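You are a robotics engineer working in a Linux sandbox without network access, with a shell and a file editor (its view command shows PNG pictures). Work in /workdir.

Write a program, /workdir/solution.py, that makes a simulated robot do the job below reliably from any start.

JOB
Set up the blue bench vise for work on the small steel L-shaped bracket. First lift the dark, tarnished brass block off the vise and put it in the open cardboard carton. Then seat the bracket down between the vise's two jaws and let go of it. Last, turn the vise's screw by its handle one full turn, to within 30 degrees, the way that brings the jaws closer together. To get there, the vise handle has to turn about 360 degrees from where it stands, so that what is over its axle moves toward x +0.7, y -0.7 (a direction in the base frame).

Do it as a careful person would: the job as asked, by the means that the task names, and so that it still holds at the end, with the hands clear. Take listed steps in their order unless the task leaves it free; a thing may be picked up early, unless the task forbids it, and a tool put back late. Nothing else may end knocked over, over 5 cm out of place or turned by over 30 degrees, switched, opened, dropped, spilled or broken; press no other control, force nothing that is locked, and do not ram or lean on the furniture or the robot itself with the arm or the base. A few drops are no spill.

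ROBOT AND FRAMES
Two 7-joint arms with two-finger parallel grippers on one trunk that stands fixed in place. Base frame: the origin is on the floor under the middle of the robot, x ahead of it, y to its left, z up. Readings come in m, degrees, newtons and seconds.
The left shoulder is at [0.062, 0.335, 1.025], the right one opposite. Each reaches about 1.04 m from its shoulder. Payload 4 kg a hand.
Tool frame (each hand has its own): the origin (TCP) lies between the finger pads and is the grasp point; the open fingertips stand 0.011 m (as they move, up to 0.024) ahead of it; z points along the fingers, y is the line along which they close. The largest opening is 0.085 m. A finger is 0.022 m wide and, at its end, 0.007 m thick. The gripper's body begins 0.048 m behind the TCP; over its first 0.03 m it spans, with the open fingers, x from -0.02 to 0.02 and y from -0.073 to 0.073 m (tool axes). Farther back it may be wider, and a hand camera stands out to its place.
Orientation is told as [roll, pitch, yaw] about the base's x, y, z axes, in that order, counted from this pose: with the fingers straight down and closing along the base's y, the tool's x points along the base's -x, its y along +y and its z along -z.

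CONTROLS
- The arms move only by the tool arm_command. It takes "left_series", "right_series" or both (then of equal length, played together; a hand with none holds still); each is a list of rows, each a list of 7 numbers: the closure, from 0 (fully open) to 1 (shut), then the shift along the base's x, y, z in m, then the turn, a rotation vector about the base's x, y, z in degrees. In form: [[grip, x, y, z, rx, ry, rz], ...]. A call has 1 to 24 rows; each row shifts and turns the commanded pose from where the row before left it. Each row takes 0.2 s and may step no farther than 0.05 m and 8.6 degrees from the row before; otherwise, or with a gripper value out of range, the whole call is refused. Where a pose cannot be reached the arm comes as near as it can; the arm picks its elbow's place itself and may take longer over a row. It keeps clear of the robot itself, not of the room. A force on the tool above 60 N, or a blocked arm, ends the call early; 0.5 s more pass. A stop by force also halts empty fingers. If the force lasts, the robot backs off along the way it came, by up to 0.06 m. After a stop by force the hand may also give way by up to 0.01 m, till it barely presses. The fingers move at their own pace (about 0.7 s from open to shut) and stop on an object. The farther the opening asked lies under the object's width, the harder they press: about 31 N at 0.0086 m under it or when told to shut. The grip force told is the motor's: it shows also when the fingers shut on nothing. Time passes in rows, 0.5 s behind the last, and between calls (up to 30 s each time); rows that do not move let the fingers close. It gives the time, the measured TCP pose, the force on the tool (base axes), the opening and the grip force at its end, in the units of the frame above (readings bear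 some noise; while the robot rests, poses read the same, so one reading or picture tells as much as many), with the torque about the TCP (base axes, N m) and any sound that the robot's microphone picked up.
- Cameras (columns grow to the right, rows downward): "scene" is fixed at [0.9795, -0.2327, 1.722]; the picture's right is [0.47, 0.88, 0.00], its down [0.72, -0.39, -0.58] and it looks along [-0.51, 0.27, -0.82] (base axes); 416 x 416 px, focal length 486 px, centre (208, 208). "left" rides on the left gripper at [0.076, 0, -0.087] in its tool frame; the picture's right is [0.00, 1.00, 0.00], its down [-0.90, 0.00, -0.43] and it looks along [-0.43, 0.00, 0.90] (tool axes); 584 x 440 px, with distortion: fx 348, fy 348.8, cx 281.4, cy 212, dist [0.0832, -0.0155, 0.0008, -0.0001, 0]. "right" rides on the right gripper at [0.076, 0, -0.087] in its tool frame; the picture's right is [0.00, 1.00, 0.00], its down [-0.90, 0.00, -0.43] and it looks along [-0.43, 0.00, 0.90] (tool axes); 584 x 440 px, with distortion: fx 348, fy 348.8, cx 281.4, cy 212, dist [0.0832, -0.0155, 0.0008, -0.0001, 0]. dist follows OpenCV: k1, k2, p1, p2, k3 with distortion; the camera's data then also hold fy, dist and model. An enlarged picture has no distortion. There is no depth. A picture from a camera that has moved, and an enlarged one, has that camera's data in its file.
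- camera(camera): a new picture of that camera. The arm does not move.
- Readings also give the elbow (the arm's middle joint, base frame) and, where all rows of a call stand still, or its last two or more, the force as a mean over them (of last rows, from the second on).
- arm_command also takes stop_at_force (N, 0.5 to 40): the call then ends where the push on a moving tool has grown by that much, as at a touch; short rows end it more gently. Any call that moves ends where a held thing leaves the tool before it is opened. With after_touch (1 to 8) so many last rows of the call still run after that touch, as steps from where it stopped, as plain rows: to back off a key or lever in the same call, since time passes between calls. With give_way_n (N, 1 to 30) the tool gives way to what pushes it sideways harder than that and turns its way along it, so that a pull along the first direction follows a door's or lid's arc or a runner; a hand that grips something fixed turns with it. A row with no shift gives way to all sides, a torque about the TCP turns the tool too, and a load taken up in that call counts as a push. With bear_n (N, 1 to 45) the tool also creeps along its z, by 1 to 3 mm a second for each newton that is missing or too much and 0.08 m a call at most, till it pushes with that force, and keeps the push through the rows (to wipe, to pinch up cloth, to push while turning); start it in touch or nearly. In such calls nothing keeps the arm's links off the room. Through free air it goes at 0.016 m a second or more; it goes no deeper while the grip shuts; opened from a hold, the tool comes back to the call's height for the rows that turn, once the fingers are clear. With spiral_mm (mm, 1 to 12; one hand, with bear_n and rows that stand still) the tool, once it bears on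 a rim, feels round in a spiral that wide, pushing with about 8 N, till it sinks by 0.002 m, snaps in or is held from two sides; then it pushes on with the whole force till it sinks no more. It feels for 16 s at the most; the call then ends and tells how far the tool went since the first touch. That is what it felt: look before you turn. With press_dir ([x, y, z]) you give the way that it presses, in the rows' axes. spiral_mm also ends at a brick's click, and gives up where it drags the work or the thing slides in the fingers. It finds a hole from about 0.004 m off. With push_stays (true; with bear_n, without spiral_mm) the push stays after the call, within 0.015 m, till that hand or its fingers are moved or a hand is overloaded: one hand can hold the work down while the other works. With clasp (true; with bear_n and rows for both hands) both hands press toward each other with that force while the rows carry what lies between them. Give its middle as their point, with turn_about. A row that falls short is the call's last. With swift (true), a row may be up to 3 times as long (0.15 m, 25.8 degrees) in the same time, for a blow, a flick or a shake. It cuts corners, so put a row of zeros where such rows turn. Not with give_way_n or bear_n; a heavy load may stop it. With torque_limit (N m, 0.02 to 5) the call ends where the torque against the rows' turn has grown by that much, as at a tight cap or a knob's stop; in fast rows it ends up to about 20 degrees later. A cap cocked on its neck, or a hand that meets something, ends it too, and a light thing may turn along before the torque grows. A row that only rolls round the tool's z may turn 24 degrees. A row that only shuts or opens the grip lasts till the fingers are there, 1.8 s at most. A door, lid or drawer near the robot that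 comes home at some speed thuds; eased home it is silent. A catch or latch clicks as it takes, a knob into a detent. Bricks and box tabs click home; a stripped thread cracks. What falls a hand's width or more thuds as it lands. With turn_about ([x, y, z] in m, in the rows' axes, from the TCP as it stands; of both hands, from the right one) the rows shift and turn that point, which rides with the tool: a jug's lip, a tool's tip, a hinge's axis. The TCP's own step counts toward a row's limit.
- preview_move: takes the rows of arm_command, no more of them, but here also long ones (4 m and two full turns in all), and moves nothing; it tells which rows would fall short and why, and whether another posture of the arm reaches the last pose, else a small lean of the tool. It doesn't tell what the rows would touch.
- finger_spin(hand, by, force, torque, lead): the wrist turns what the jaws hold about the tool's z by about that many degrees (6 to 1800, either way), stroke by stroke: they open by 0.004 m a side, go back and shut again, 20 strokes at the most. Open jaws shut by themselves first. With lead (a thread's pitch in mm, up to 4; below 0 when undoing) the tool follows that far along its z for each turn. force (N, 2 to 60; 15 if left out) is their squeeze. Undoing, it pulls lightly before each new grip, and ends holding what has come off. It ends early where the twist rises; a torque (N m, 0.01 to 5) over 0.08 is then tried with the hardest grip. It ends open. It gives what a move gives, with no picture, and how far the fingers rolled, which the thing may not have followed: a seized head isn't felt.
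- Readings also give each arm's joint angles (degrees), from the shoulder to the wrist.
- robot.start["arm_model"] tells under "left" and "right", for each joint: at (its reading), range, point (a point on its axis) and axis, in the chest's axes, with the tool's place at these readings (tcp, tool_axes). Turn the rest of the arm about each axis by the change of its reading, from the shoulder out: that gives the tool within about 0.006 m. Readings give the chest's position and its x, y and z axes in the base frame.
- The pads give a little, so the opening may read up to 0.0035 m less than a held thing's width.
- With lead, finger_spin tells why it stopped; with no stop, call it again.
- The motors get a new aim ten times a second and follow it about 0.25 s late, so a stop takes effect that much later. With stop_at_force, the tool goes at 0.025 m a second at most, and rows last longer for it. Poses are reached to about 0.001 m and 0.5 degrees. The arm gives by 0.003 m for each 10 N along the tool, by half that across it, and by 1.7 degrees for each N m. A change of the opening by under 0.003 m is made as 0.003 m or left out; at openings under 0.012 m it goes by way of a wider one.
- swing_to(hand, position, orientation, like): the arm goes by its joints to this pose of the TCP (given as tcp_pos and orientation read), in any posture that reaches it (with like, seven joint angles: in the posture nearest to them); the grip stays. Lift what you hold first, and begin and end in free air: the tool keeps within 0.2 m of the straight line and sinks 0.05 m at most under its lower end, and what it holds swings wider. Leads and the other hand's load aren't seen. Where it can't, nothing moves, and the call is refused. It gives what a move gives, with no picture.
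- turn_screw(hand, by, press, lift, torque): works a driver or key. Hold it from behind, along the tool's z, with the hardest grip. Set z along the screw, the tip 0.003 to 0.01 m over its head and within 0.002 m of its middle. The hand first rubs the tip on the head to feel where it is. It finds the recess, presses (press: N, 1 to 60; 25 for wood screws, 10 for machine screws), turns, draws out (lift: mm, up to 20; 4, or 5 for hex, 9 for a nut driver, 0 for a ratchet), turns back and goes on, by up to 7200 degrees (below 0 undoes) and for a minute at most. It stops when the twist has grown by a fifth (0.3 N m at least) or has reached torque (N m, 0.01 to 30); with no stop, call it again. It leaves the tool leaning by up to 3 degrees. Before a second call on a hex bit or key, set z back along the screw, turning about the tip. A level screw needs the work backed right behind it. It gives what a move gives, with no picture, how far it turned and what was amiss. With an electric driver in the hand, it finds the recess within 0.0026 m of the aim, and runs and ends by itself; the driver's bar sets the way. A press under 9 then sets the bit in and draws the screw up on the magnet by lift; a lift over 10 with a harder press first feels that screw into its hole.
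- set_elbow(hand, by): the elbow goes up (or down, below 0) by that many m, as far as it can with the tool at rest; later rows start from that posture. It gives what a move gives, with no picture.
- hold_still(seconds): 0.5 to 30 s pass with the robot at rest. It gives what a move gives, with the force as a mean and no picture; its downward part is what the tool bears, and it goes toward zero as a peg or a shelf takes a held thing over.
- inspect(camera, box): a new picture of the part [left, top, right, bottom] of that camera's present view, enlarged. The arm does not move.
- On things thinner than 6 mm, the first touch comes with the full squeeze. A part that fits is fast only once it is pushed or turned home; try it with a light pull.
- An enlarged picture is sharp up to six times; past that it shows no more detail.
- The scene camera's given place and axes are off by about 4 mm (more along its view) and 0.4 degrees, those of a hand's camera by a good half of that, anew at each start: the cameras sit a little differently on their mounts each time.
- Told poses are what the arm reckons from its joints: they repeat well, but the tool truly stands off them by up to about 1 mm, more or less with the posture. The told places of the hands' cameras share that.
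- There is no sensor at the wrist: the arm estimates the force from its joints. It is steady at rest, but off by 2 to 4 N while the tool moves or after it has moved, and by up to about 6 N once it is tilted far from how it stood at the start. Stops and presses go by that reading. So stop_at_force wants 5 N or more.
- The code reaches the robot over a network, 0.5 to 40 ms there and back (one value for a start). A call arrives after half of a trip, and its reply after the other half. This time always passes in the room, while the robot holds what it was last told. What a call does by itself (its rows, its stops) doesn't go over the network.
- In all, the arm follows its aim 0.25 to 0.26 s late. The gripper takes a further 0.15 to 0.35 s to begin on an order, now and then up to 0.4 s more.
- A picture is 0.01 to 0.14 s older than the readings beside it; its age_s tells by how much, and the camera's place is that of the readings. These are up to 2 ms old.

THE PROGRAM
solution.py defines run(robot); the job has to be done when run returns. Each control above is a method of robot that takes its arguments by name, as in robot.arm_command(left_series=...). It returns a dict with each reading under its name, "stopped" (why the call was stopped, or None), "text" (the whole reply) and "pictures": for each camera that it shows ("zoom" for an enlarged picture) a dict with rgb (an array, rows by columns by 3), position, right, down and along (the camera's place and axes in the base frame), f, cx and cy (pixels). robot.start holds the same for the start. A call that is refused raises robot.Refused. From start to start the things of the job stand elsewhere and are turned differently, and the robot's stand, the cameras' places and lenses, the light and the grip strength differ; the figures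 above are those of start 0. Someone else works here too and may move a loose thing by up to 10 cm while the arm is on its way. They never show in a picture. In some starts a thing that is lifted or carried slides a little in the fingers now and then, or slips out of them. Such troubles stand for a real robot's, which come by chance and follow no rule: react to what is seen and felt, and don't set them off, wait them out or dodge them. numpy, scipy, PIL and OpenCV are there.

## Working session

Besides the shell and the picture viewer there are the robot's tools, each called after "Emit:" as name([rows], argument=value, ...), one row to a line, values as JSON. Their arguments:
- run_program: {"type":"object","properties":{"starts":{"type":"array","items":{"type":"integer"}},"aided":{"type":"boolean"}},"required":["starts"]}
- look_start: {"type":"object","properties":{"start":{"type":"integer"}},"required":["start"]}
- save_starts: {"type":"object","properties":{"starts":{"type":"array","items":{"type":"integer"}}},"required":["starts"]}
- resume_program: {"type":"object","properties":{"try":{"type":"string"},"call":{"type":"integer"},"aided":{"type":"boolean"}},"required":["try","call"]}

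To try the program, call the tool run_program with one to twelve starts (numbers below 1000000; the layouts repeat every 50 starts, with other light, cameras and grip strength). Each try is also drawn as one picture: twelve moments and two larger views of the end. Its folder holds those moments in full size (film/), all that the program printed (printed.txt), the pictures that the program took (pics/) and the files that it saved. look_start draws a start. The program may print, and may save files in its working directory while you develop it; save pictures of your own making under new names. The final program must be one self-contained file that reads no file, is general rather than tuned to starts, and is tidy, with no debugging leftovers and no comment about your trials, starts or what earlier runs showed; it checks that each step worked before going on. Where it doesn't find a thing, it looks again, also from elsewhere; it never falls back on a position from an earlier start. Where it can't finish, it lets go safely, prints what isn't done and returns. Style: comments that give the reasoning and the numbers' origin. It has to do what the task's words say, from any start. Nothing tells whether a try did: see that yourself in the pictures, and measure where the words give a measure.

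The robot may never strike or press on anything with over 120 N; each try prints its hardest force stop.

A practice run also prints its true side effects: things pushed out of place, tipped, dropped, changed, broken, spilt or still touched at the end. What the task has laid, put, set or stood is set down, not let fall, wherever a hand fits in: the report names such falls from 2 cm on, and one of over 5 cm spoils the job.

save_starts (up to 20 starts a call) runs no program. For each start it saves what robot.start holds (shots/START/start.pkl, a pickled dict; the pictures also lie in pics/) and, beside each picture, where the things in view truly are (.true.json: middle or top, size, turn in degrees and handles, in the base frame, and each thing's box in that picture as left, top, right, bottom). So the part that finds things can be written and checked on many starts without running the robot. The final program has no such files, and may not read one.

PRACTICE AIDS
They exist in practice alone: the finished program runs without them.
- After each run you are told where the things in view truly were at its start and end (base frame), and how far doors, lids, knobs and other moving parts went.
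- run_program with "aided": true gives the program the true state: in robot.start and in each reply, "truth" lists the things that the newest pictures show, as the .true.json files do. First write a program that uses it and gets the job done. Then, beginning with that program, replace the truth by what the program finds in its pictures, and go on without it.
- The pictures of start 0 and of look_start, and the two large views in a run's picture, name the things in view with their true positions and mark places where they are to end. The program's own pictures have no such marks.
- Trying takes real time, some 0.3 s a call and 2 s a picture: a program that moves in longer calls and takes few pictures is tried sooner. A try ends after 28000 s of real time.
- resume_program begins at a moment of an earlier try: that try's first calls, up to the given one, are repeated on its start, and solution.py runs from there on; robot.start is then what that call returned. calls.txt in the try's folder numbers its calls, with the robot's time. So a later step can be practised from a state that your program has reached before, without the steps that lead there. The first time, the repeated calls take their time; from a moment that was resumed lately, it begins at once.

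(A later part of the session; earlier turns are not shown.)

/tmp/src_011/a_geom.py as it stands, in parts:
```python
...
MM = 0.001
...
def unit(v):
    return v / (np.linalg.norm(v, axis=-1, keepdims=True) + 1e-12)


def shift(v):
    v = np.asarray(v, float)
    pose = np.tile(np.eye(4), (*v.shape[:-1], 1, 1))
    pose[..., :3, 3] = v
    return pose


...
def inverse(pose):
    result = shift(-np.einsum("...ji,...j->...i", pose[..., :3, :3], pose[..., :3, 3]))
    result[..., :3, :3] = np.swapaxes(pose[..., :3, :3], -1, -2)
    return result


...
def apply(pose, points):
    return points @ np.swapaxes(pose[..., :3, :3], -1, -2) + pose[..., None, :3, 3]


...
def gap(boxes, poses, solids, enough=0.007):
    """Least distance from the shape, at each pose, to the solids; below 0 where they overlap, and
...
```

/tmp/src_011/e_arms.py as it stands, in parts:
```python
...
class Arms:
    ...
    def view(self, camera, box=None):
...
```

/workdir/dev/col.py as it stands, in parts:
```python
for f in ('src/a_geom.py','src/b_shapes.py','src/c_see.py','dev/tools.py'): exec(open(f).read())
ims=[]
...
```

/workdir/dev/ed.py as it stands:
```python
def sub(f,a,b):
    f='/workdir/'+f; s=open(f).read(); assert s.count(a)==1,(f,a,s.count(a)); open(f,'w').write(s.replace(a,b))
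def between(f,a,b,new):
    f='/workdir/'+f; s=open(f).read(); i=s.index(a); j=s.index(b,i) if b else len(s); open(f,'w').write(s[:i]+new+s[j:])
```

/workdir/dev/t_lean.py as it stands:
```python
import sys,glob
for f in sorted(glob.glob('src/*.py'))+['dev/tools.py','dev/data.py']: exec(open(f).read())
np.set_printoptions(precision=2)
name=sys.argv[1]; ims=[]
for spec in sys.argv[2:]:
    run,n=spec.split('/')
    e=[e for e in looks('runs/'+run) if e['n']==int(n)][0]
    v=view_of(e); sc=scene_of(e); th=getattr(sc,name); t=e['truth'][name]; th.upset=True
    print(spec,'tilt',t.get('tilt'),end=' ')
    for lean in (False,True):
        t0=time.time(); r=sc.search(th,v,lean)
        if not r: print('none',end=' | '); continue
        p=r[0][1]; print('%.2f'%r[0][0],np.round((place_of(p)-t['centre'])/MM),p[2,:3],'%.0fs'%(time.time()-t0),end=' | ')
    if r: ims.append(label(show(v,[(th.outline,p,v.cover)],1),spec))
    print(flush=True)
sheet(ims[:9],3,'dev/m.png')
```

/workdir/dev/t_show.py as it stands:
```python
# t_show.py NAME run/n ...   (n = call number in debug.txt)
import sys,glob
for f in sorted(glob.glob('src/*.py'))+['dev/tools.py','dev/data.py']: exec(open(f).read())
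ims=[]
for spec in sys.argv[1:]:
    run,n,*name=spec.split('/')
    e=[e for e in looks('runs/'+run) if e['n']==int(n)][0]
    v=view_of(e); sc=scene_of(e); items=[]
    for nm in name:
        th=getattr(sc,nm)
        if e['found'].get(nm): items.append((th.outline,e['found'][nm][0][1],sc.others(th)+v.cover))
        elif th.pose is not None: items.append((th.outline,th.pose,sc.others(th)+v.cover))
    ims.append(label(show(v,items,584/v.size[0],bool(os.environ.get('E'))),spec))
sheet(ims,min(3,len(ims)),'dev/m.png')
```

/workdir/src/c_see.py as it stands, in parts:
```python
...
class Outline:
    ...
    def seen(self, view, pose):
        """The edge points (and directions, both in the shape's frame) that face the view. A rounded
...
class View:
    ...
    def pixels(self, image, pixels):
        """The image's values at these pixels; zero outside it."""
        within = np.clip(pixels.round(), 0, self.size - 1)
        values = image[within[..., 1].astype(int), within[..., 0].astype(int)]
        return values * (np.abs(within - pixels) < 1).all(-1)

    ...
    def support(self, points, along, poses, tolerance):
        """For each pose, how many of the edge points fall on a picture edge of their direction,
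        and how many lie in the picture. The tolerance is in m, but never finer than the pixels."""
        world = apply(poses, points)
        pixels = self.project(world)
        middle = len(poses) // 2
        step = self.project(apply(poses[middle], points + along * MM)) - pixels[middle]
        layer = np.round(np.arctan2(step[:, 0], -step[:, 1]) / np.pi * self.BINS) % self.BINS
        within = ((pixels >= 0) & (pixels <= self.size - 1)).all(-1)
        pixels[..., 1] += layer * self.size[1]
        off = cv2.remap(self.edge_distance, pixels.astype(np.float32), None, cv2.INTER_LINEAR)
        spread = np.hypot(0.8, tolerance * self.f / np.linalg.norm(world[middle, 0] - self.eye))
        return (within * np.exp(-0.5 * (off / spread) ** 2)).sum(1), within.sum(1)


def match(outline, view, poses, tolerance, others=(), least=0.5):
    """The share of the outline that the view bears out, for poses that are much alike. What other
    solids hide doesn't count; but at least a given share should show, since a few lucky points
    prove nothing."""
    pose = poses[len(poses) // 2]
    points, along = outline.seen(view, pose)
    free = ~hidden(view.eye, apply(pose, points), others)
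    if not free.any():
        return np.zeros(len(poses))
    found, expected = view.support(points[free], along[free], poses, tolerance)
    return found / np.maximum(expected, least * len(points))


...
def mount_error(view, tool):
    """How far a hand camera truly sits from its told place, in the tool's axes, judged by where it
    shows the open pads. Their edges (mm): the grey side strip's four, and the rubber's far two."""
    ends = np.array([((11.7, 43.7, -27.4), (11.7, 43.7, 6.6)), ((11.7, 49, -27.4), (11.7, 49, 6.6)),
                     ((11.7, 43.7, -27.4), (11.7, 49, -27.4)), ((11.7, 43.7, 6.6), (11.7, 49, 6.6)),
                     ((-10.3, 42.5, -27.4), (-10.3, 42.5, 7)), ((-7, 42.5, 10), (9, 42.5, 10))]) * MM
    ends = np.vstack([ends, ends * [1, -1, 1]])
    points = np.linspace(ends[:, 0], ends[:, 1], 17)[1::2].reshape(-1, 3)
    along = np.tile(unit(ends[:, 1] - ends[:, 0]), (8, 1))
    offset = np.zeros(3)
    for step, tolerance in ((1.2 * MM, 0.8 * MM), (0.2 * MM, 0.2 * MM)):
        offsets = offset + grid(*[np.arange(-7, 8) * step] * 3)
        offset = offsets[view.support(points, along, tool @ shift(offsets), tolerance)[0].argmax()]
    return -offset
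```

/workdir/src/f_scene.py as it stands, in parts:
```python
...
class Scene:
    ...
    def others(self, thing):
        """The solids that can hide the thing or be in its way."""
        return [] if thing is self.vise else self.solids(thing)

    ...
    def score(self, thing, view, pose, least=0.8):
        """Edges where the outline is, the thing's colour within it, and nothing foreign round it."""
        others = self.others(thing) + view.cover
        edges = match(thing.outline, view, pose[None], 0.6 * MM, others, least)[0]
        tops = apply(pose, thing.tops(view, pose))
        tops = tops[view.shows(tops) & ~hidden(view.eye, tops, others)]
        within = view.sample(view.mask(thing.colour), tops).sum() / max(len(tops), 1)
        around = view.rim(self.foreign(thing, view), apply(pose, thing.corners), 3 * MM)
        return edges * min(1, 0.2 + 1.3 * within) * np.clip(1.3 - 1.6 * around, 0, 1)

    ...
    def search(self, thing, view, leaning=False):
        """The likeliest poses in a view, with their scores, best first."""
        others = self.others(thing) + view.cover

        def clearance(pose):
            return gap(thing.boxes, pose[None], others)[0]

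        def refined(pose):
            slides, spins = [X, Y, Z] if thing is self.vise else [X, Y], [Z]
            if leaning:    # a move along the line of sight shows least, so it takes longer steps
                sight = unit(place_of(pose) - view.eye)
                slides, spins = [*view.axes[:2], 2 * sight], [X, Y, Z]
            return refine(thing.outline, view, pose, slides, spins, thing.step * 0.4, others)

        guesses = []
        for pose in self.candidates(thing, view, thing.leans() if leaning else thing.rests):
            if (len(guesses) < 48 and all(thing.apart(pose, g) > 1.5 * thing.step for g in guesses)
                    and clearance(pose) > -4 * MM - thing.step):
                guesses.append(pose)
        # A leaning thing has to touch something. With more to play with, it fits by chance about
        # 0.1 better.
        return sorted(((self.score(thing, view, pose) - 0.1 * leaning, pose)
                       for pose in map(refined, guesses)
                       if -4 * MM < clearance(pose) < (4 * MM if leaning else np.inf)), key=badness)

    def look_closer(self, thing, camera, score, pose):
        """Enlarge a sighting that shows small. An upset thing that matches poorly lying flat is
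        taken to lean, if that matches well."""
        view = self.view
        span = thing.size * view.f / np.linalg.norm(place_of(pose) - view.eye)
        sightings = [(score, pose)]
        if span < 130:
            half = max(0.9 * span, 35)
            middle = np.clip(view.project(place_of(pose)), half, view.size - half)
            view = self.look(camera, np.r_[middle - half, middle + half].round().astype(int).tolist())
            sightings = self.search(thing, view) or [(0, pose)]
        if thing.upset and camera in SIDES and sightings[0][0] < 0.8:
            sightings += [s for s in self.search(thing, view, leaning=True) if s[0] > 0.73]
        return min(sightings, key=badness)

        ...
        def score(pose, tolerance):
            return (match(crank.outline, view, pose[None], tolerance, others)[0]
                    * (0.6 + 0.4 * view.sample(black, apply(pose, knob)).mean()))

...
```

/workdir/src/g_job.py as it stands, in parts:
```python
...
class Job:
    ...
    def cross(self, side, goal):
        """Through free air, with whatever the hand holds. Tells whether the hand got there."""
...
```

View /workdir/dev/m.png

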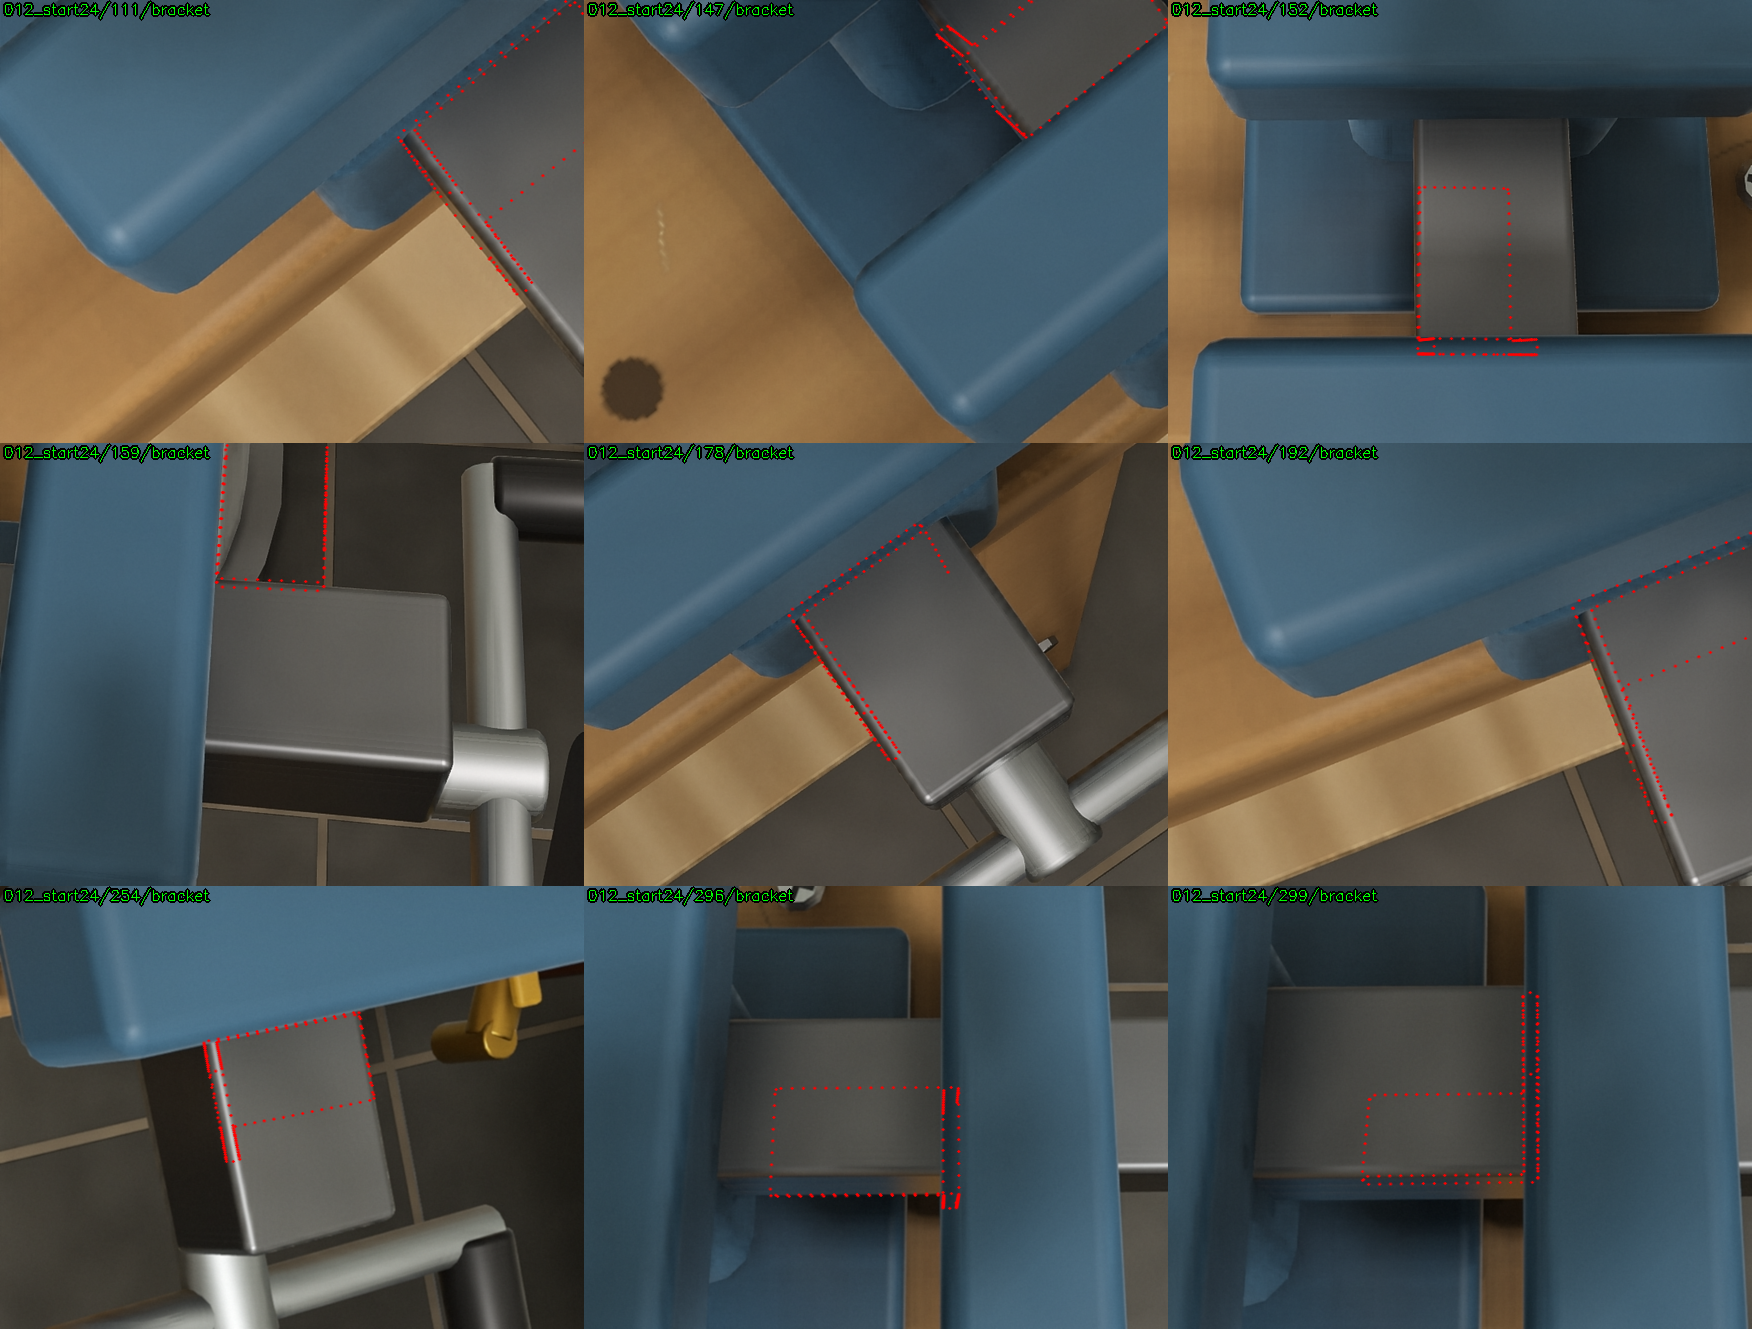

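```bash
cd /workdir && export OMP_NUM_THREADS=1; grep -v "^   #" runs/012_start30/debug.txt | cut -c1-130 | head -48; sed -n '/#17/,/plan/p' runs/012_start74/debug.txt | cut -c1-130 | head; python dev/t_show.py 012_start30/{17,53,54,67,68,74}/bracket 012_start74/{17,18}/block
```

```text
  search vise in #1 scene 1.2s 0.48 err [-8.1  9.3 -4.3] [0.  0.  1.3] tiltNone up [0. 0. 1.]
  search vise in #2 scene zoom 1.4s 0.61 err [  5.4  10.1 -16.2] [0.  0.  0.5] tiltNone up [0. 0. 1.]
  search carton in #3 scene 2.2s 0.58 err [  3.2   6.6 -16.2] [ 0.   0.  -0.4] tilt0 up [0. 0. 1.]
  search carton in #4 scene zoom 1.4s 0.62 err [  5.8   6.5 -16.2] [ 0.   0.  -0.5] tilt0 up [0. 0. 1.]
  search vise in #14 left 1.7s 0.76 err [-0.6  1.3 -0.6] [ 0.   0.  -0.2] tiltNone up [0. 0. 1.]
  search block in #15 left 1.1s 0.87 err [-0.5  1.3 -0.6] [0.  0.  0.1] tilt0 up [0. 0. 1.]
  search bracket in #16 left 3.1s 0.66 err [ -31.7 -279.   103.9] [-89.4 -11.1  -7.7] tilt0 up [1. 0. 0.]
  search bracket in #17 left zoom 1.6s 0.75 err [ -31.7 -279.3  103.9] [-89.5 -10.6  -8.2] tilt0 up [1. 0. 0.]
  !!WRONG bracket left #17 300 mm 90 deg
  search carton in #20 left 2.2s 0.79 err [-0.7  1.1 -0.6] [ 0.   0.  -0.4] tilt0 up [0. 0. 1.]
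  search block in #26 left 1.0s 0.89 err [-0.3  0.8 -0.6] [0. 0. 0.] tilt0 up [0. 0. 1.]
  search block in #27 left zoom 1.0s 0.95 err [-0.3  1.3 -0.6] [ 0.   0.  -0.3] tilt0 up [0. 0. 1.]
  plan 4s [] l w28 c0.5 lean15@98 tilt3 deep16 | l w28 c1.0 lean15@-68 tilt0 deep16 |
  search block in #30 left 1.2s 0.86 err [ 0.6  0.2 -0.6] [ 0.   0.  -0.1] tilt0 up [0. 0. 1.]
  advance short 0.8
  picked w28.1
  search carton in #39 left 2.1s 0.50 err [-2.9  1.3 -0.6] [ 0.   0.  -0.4] tilt0 up [0. 0. 1.]
  confirm carton True 0.50 err [-2.8  1.3 -0.6] [ 0.   0.  -0.4] tilt0 up [0. 0. 1.]
  in hand block err [0.5 0.2 9.6] [ 0.1 -0.1 -0.3] tilt2 up [0. 0. 1.]
  placing 0s l w28 c1.0 lean15@-68 tilt0 deep16 detour 0.00
  advance short 2.8
  advance short 26.7
  search block in #46 left 1.0s 0.52 err [ 0.3 -1.6 -4.6] [0.  0.  1.4] tilt0 up [0. 0. 1.]
  search block in #47 left zoom 1.0s 0.65 err [ 1.2 -1.4 -4.6] [ 0.   0.  -0.2] tilt0 up [0. 0. 1.]
  search carton in #46 left 1.9s 0.62 err [-0.6  0.4 -0.6] [ 0.   0.  -0.3] tilt0 up [0. 0. 1.]
  confirm carton True 0.62 err [-0.6  0.3 -0.6] [ 0.   0.  -0.4] tilt0 up [0. 0. 1.]
  search bracket in #50 left 3.0s 0.38 err [ -50.4 -311.    59.3] [-110.7   87.2   37.3] tilt0 up [ 0.  -0.7 -0.7]
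  search bracket in #51 left zoom 1.3s 0.50 err [ -54.6 -300.5   70.4] [  9.3 -89.7  -9.5] tilt0 up [0. 0. 1.]
  search bracket in #52 left zoom 1.2s 0.69 err [-115.4 -285.7   98.3] [-15.9 134.2  -5.1] tilt0 up [ 0.  -0.7 -0.7]
  search bracket in #53 left zoom 1.1s 0.48 err [ -13.7 -161.1   13.4] [  8.7 -89.7 -10.1] tilt0 up [0. 0. 1.]
  search bracket in #54 left zoom 1.7s 0.58 err [ -50.7 -256.7   98.3] [-13.2 134.5  -6.2] tilt0 up [ 0.  -0.7 -0.7]
  !!MISSED bracket left #54
  search bracket in #57 scene 6.3s 0.60 err [ -49.1 -179.3   70.3] [-19.4 133.6  -3.6] tilt0 up [ 0.  -0.7 -0.7]
  search bracket in #58 scene zoom 2.7s 0.60 err [ -56.4 -179.8   81.4] [ 0.   0.  -9.7] tilt0 up [0. 0. 1.]
  search bracket in #59 scene zoom 3.0s 0.61 err [ -95.2 -228.3  103.9] [89.2 12.4 -6.4] tilt0 up [1. 0. 0.]
  search bracket in #60 scene zoom 2.3s 0.54 err [ -94.7 -275.9  -11.7] [-15.  134.3  -5.5] tilt0 up [ 0.  -0.7 -0.7]
  search bracket in #61 scene zoom 2.3s 0.58 err [-102.4 -293.8  109.4] [  -0.    -0.  -102.6] tilt0 up [0. 0. 1.]
  !!WRONG bracket scene #61 268 mm 90 deg
  search bracket in #64 left 4.2s 0.57 err [ -61.8 -235.2  103.9] [89.6  9.9 -8.9] tilt0 up [1. 0. 0.]
  search bracket in #65 left zoom 1.5s 0.70 err [ -62.7 -233.8  103.9] [89.7  8.9 -9.9] tilt0 up [1. 0. 0.]
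  search bracket in #65 left zoom LEAN 16.2s 0.71 err [ -62.7 -232.6  106.4] [ 19.   -5.4 -10.5] tilt0 up [-0.3  0.1  0.9]
  search bracket in #66 left zoom 1.7s 0.71 err [ -62.9 -233.8  103.9] [ 89.7   8.7 -10.1] tilt0 up [1. 0. 0.]
  search bracket in #66 left zoom LEAN 15.9s 0.71 err [ -62.8 -231.7  107.2] [ 13.4  -6.3 -11.2] tilt0 up [-0.2  0.1  1. ]
  search bracket in #67 left zoom 1.5s 0.64 err [ -66.7 -229.    98.3] [-13.2 134.5  -6.2] tilt0 up [ 0.  -0.7 -0.7]
  search bracket in #67 left zoom LEAN 15.1s 0.72 err [ -62.7 -231.6  109.7] [ 13.4  -3.2 -11.6] tilt0 up [-0.2  0.1  1. ]
  search bracket in #68 left zoom 1.1s 0.67 err [ -60.9 -308.1   70.4] [  0.    0.  -11.2] tilt0 up [0. 0. 1.]
  search bracket in #68 left zoom LEAN 10.5s 0.60 err [ -64.7 -314.    74.7] [ 36.1  36.9 -94.4] tilt0 up [-0.1 -0.7  0.7]
  !!MISSED bracket left #68
  search vise in #17 right 1.7s 0.65 err [2.  1.8 0.8] [ 0.   0.  -0.1] tiltNone up [0. 0. 1.]
  search block in #18 right 1.2s 0.59 err [-29.5 -15.6  21.8] [-62.1  65.2  -2.2] tilt0 up [0. 1. 0.]
  !!WRONG block right #18 40 mm 90 deg
  search bracket in #19 right 2.5s 0.66 err [-142.8 -257.9   66.3] [91.5 22.  50.6] tilt0 up [1. 0. 0.]
  search bracket in #20 right zoom 1.3s 0.53 err [-139.2 -255.4   71.8] [  0.    0.  -26.3] tilt0 up [0. 0. 1.]
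  search bracket in #21 right zoom 1.2s 0.97 err [1.7 4.  0.8] [ 0.   0.  -0.2] tilt0 up [0. 0. 1.]
   #23 r n12 g0.00  t49.4 p[ 690.3   71.8 1066.3] w85.3 F[-0.7  0.2  0.1] q[ 25  48 -26  37  23  72 -15] e1.31  
  search carton in #24 right 2.2s 0.71 err [1.2 2.2 0.8] [ 0.  0. -0.] tilt0 up [0. 0. 1.]
   #26 r n14 g0.00  t55.5 p[ 770.4 -114.7 1171. ] w85.3 F[0.4 1.5 0.7] q[  9  42 -25  34  19  73  -5] e1.34  
  search block in #27 right 1.2s 0.68 err [1.5 1.8 0.8] [0.  0.  0.1] tilt0 up [0. 0. 1.]
```

View /workdir/dev/m.png

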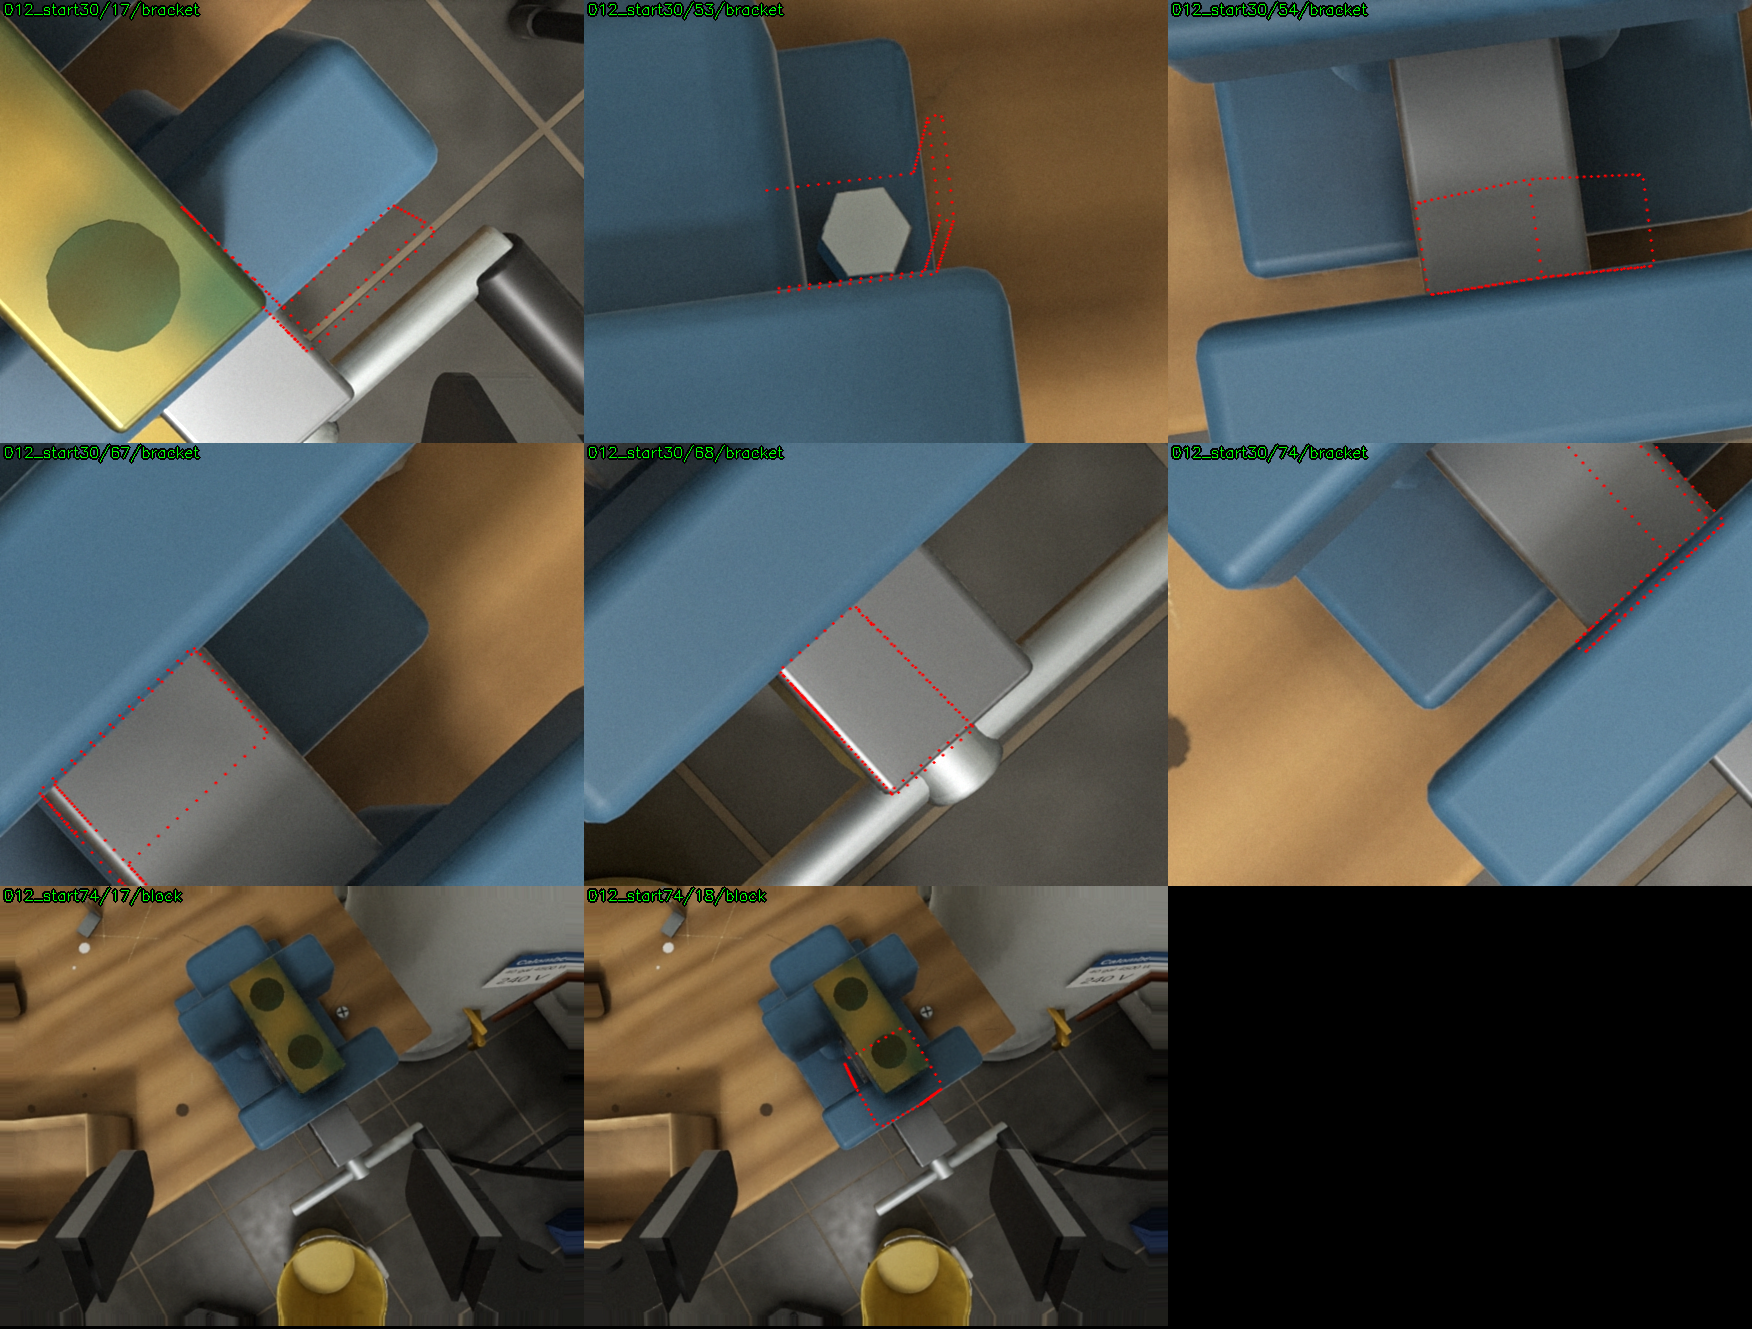

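```bash
cd /workdir && export OMP_NUM_THREADS=1; cat > /tmp/e.py <<'EOF'
exec(open('dev/ed.py').read())
sub('src/c_see.py','''        """For each pose, how many of the edge points fall on a picture edge of their direction,
        and how many lie in the picture. The tolerance is in m, but never finer than the pixels."""''','''        """For each pose and edge point, how well it falls on a picture edge of its direction, and
        whether it is in the picture. The tolerance is in m, but never finer than the pixels."""''')
sub('src/c_see.py','return (within * np.exp(-0.5 * (off / spread) ** 2)).sum(1), within.sum(1)','return within * np.exp(-0.5 * (off / spread) ** 2), within')
sub('src/c_see.py','''    found, expected = view.support(points[free], along[free], poses, tolerance)
    return found / np.maximum(expected, least * len(points))
''','''    # An edge counts by its length in the picture.
    sight = unit(points - apply(inverse(pose), view.eye[None]))
    lengths = np.linalg.norm(np.cross(along, sight), axis=1)
    found, expected = view.support(points[free], along[free], poses, tolerance)
    return found @ lengths[free] / np.maximum(expected @ lengths[free], least * lengths.sum())
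''')
sub('src/c_see.py','''        offset = offsets[view.support(points, along, tool @ shift(offsets), tolerance)[0].argmax()]''','''        found, _ = view.support(points, along, tool @ shift(offsets), tolerance)
        offset = offsets[found.sum(1).argmax()]''')
# search: only what is fixed rules a pose out
between('src/f_scene.py','''        def clearance(pose):''','''        def refined(pose):''','''        def clearance(pose, solids):
            return gap(thing.boxes, pose[None], solids)[0]

''')
sub('src/f_scene.py','''        others = self.others(thing) + view.cover

        def clearance''','''        others = self.others(thing) + view.cover
        # Only the vise rules a place out; a loose thing may not be where it was last seen.
        fixed = [(self.vise.pose, self.vise.boxes)] if thing is not self.vise else []

        def clearance''')
sub('src/f_scene.py','and clearance(pose) > -4 * MM - thing.step','and clearance(pose, fixed) > -4 * MM - thing.step')
between('src/f_scene.py','''        # A leaning thing has to touch''','''    def look_closer(''','''        poses = [pose for pose in map(refined, guesses) if clearance(pose, fixed) > -4 * MM]
        # A leaning thing has to touch something. With three more freedoms it also fits better by
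        # chance, so its shortfall from a perfect match counts about threefold.
        if leaning:
            poses = [pose for pose in poses if clearance(pose, others) < 4 * MM]
        return sorted(((self.score(thing, view, pose) ** (3 if leaning else 1), pose)
                       for pose in poses), key=badness)

''')
sub('src/f_scene.py','sightings += [s for s in self.search(thing, view, leaning=True) if s[0] > 0.73]','sightings += self.search(thing, view, leaning=True)')
sub('src/f_scene.py','''An upset thing that matches poorly lying flat is
        taken to lean, if that matches well."""''','''An upset thing that matches poorly lying flat may
        be leaning."""''')
EOF
python /tmp/e.py; dev/build.sh
cat > dev/both.sh <<'EOF'
#!/bin/bash
# both.sh NAME MODE
cd /workdir; export OMP_NUM_THREADS=1
python dev/t_search.py $1 $2 runs/007_start0 runs/008_start1 runs/008_start14 runs/008_start22 runs/009_start1 runs/010_start14 runs/010_start3 runs/011_start{8,15,23,21} runs/012_start{74,30,4} > /tmp/b1.txt 2>&1 &
sleep 1; python dev/t_search.py $1 $2 runs/008_start4 runs/008_start30 runs/008_start16 runs/009_start14 runs/009_start16 runs/009_start22 runs/010_start16 runs/010_start33 runs/011_start{32,53,2} runs/012_start{22,5,7} > /tmp/b2.txt 2>&1; wait; cat /tmp/b1.txt /tmp/b2.txt
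EOF
for t in block vise carton; do dev/both.sh $t asked; done; python dev/t_lean.py block 011_start24/{39,40,43,47,52,63,67,70} 011_start8/{30,53} 012_start6/{54,55,62,63,72,76} > /tmp/l1.txt & python dev/t_lean.py bracket 012_start24/{111,147,152,159,178,192,254,296,299}; wait; cat /tmp/l1.txt
```

```text
1652 solution.py
011_start23/090_left       vis 1.0 d 22 good 0.76 ( 5.5   0) near 0.77 bad 0.59 1.2s !!
scene full n 5 good q0/10/50 [0.59 0.6  0.68] near q90/100 [0.44 0.45] bad q90/100 [0.41 0.41]
scene zoom n 5 good q0/10/50 [0.75 0.78 0.85] near q90/100 [0.44 0.44] bad q90/100 [0.41 0.46]
hand full n 62 good q0/10/50 [0.58 0.68 0.87] near q90/100 [0.75 0.83] bad q90/100 [0.67 0.73]
hand zoom n 28 good q0/10/50 [0.69 0.89 0.95] near q90/100 [0.83 0.87] bad q90/100 [0.7  0.88]
scene full n 8 good q0/10/50 [0.66 0.67 0.69] near q90/100 [0.44 0.51] bad q90/100 [0.43 0.51]
scene zoom n 8 good q0/10/50 [0.59 0.7  0.9 ] near q90/100 [0.46 0.56] bad q90/100 [0.49 0.51]
hand full n 59 good q0/10/50 [0.56 0.73 0.86] near q90/100 [0.74 0.77] bad q90/100 [0.61 0.67]
hand zoom n 29 good q0/10/50 [0.84 0.87 0.93] near q90/100 [0.79 0.87] bad q90/100 [0.7  0.77]
012_start30/001_scene      vis 1.0 d134 good 0.50 (19.4   1) near 0.28 bad 0.30 1.3s !!
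scene full n 13 good q0/10/50 [0.5  0.51 0.57] near q90/100 [0.33 0.35] bad q90/100 [0.34 0.4 ]
scene zoom n 12 good q0/10/50 [0.57 0.61 0.65] near q90/100 [0.33 0.38] bad q90/100 [0.36 0.37]
hand full n 33 good q0/10/50 [0.58 0.63 0.7 ] near q90/100 [0.51 0.57] bad q90/100 [0.47 0.5 ]
009_start16/009_scene      vis 1.0 d124 good 0.38 ( 8.9   1) near 0.20 bad 0.27 1.3s !!
009_start16/010_zoom       vis 1.0 d124 good 0.40 (12.2   0) near 0.00 bad 0.25 1.3s !!
010_start16/009_scene      vis 1.0 d124 good 0.35 (12.7   1) near 0.19 bad 0.27 1.3s !!
010_start16/010_zoom       vis 1.0 d124 good 0.36 (12.1   0) near 0.19 bad 0.23 1.2s !!
scene full n 13 good q0/10/50 [0.35 0.38 0.57] near q90/100 [0.34 0.35] bad q90/100 [0.37 0.38]
scene zoom n 12 good q0/10/50 [0.36 0.4  0.66] near q90/100 [0.35 0.37] bad q90/100 [0.36 0.37]
hand full n 31 good q0/10/50 [0.58 0.61 0.69] near q90/100 [0.46 0.49] bad q90/100 [0.46 0.5 ]
008_start1/014_scene       vis 1.0 d101 good 0.28 ( 7.1   4) near 0.29 bad 0.47 2.9s !!
008_start1/017_zoom        vis 1.0 d101 good 0.31 ( 3.9   1) near 0.22 bad 0.23 1.3s !!
008_start22/051_right      vis 1.0 d 25 good 0.42 ( 2.3   1) near 0.27 bad 0.32 2.6s !!
011_start8/095_left        vis 1.0 d 22 good 0.50 ( 2.2   2) near 0.26 bad 0.41 2.2s !!
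012_start74/048_right      vis 1.0 d 25 good 0.46 ( 3.3   0) near 0.13 bad 0.32 2.7s !!
scene full n 14 good q0/10/50 [0.28 0.52 0.59] near q90/100 [0.4  0.43] bad q90/100 [0.51 0.53]
scene zoom n 19 good q0/10/50 [0.31 0.59 0.64] near q90/100 [0.4  0.43] bad q90/100 [0.41 0.43]
hand full n 41 good q0/10/50 [0.42 0.53 0.63] near q90/100 [0.34 0.57] bad q90/100 [0.5  0.53]
012_start5/080_left        vis 1.0 d 23 good 0.48 ( 1.6   0) near 0.27 bad 0.44 2.4s !!
012_start5/089_left        vis 1.0 d 23 good 0.46 ( 1.9   1) near 0.22 bad 0.34 2.7s !!
scene full n 16 good q0/10/50 [0.56 0.57 0.62] near q90/100 [0.39 0.43] bad q90/100 [0.49 0.51]
scene zoom n 22 good q0/10/50 [0.56 0.6  0.66] near q90/100 [0.38 0.46] bad q90/100 [0.41 0.44]
hand full n 45 good q0/10/50 [0.46 0.54 0.65] near q90/100 [0.43 0.61] bad q90/100 [0.5  0.51]
012_start24/111 tilt 0 0.61 [   6. -546.  960.] [0. 0. 1.] 1s | 0.45 [  11. -547.  958.] [ 0.98 -0.2   0.04] 9s | 
012_start24/147 tilt 0 0.74 [  42. -513.  999.] [0. 0. 1.] 1s | 0.56 [  47. -504.  963.] [ 0.05 -1.   -0.03] 11s | 
012_start24/152 tilt 0 0.70 [  35. -490.  994.] [1. 0. 0.] 2s | 0.39 [  45. -514.  973.] [-0.02 -1.   -0.03] 17s | 
012_start24/159 tilt 0 0.54 [   7. -537.  960.] [0. 0. 1.] 2s | 0.57 [  -1. -552.  961.] [ 0.92  0.36 -0.13] 13s | 
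012_start24/178 tilt 0 0.50 [  11. -548.  955.] [1. 0. 0.] 1s | 0.40 [  16. -547.  960.] [0.19 0.06 0.98] 12s | 
012_start24/192 tilt 0 0.69 [   5. -547.  949.] [ 0.   -0.71 -0.71] 1s | 0.57 [  10. -548.  961.] [0.78 0.62 0.05] 11s | 
012_start24/254 tilt 0 0.62 [  -0. -554.  955.] [1. 0. 0.] 1s | 0.58 [   6. -542.  956.] [0.87 0.02 0.49] 14s | 
012_start24/296 tilt 0 0.67 [  38. -500.  999.] [0. 0. 1.] 2s | 0.35 [  34. -501.  991.] [ 0.02 -0.94  0.35] 26s | 
012_start24/299 tilt 0 0.67 [  43. -503.  960.] [0. 0. 1.] 2s | 0.40 [  28. -494. 1007.] [ 0.02 -0.8   0.6 ] 19s | 
011_start24/39 tilt 20 0.77 [ 2. -2. -0.] [0. 0. 1.] 1s | 0.62 [ 1. -0. -1.] [0.07 0.33 0.94] 6s | 
011_start24/40 tilt 20 0.81 [ 2. -1. -0.] [0. 0. 1.] 1s | 0.82 [ 0. -0. -2.] [0.08 0.3  0.95] 6s | 
011_start24/43 tilt 20 0.58 [  8.  12. -18.] [0. 1. 0.] 1s | 0.66 [ 1.  0. -1.] [-0.1  -0.34  0.93] 6s | 
011_start24/47 tilt 20 0.50 [-22.   7.  -0.] [0. 0. 1.] 1s | 0.49 [-36.   6.  13.] [ 0.37 -0.29  0.88] 6s | 
011_start24/52 tilt 20 0.57 [-1. -3. -0.] [0. 0. 1.] 1s | 0.94 [ 1. -1. -3.] [-0.1  -0.33  0.94] 5s | 
011_start24/63 tilt 20 0.50 [ 1. -4. -0.] [0. 0. 1.] 1s | 0.94 [ 2. -1. -4.] [-0.1  -0.33  0.94] 5s | 
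011_start24/67 tilt 20 0.64 [ 2.  1. -0.] [0. 0. 1.] 1s | 0.92 [ 1. -1. -1.] [0.1  0.35 0.93] 5s | 
011_start24/70 tilt 20 0.61 [ 1. -2. -0.] [0. 0. 1.] 1s | 0.83 [ 1.  0. -2.] [-0.1  -0.33  0.94] 6s | 
011_start8/30 tilt 0 0.73 [-1. -1. -2.] [0. 0. 1.] 1s | 0.41 [ -1.  -9. -13.] [-0.02  0.8   0.59] 6s | 
011_start8/53 tilt 0 0.83 [-1.  0. -2.] [0. 0. 1.] 1s | 0.29 [ 11.  14. -19.] [-0.09  0.02  1.  ] 6s | 
012_start6/54 tilt 155 0.47 [-94.  86. -25.] [0. 0. 1.] 1s | 0.26 [-90.  82. -13.] [0.07 0.76 0.64] 6s | 
012_start6/55 tilt 155 0.71 [-85.  74. -25.] [0. 0. 1.] 1s | 0.66 [-84.  74. -23.] [0.03 0.73 0.68] 5s | 
012_start6/62 tilt 155 0.87 [-83.  72. -25.] [0. 0. 1.] 1s | 0.88 [-85.  71. -32.] [-0.09  0.03  1.  ] 8s | 
012_start6/63 tilt 155 0.88 [-83.  72. -25.] [0. 0. 1.] 1s | 0.86 [-84.  71. -32.] [0.02 0.02 1.  ] 7s | 
012_start6/72 tilt 155 0.94 [-82.  71. -25.] [0. 0. 1.] 1s | 0.96 [-83.  71. -35.] [0.   0.08 1.  ] 6s | 
012_start6/76 tilt 155 0.69 [-83.  72. -25.] [0. 0. 1.] 1s | 0.52 [-84.  67. -12.] [-0.17  0.65  0.74] 5s | 
```

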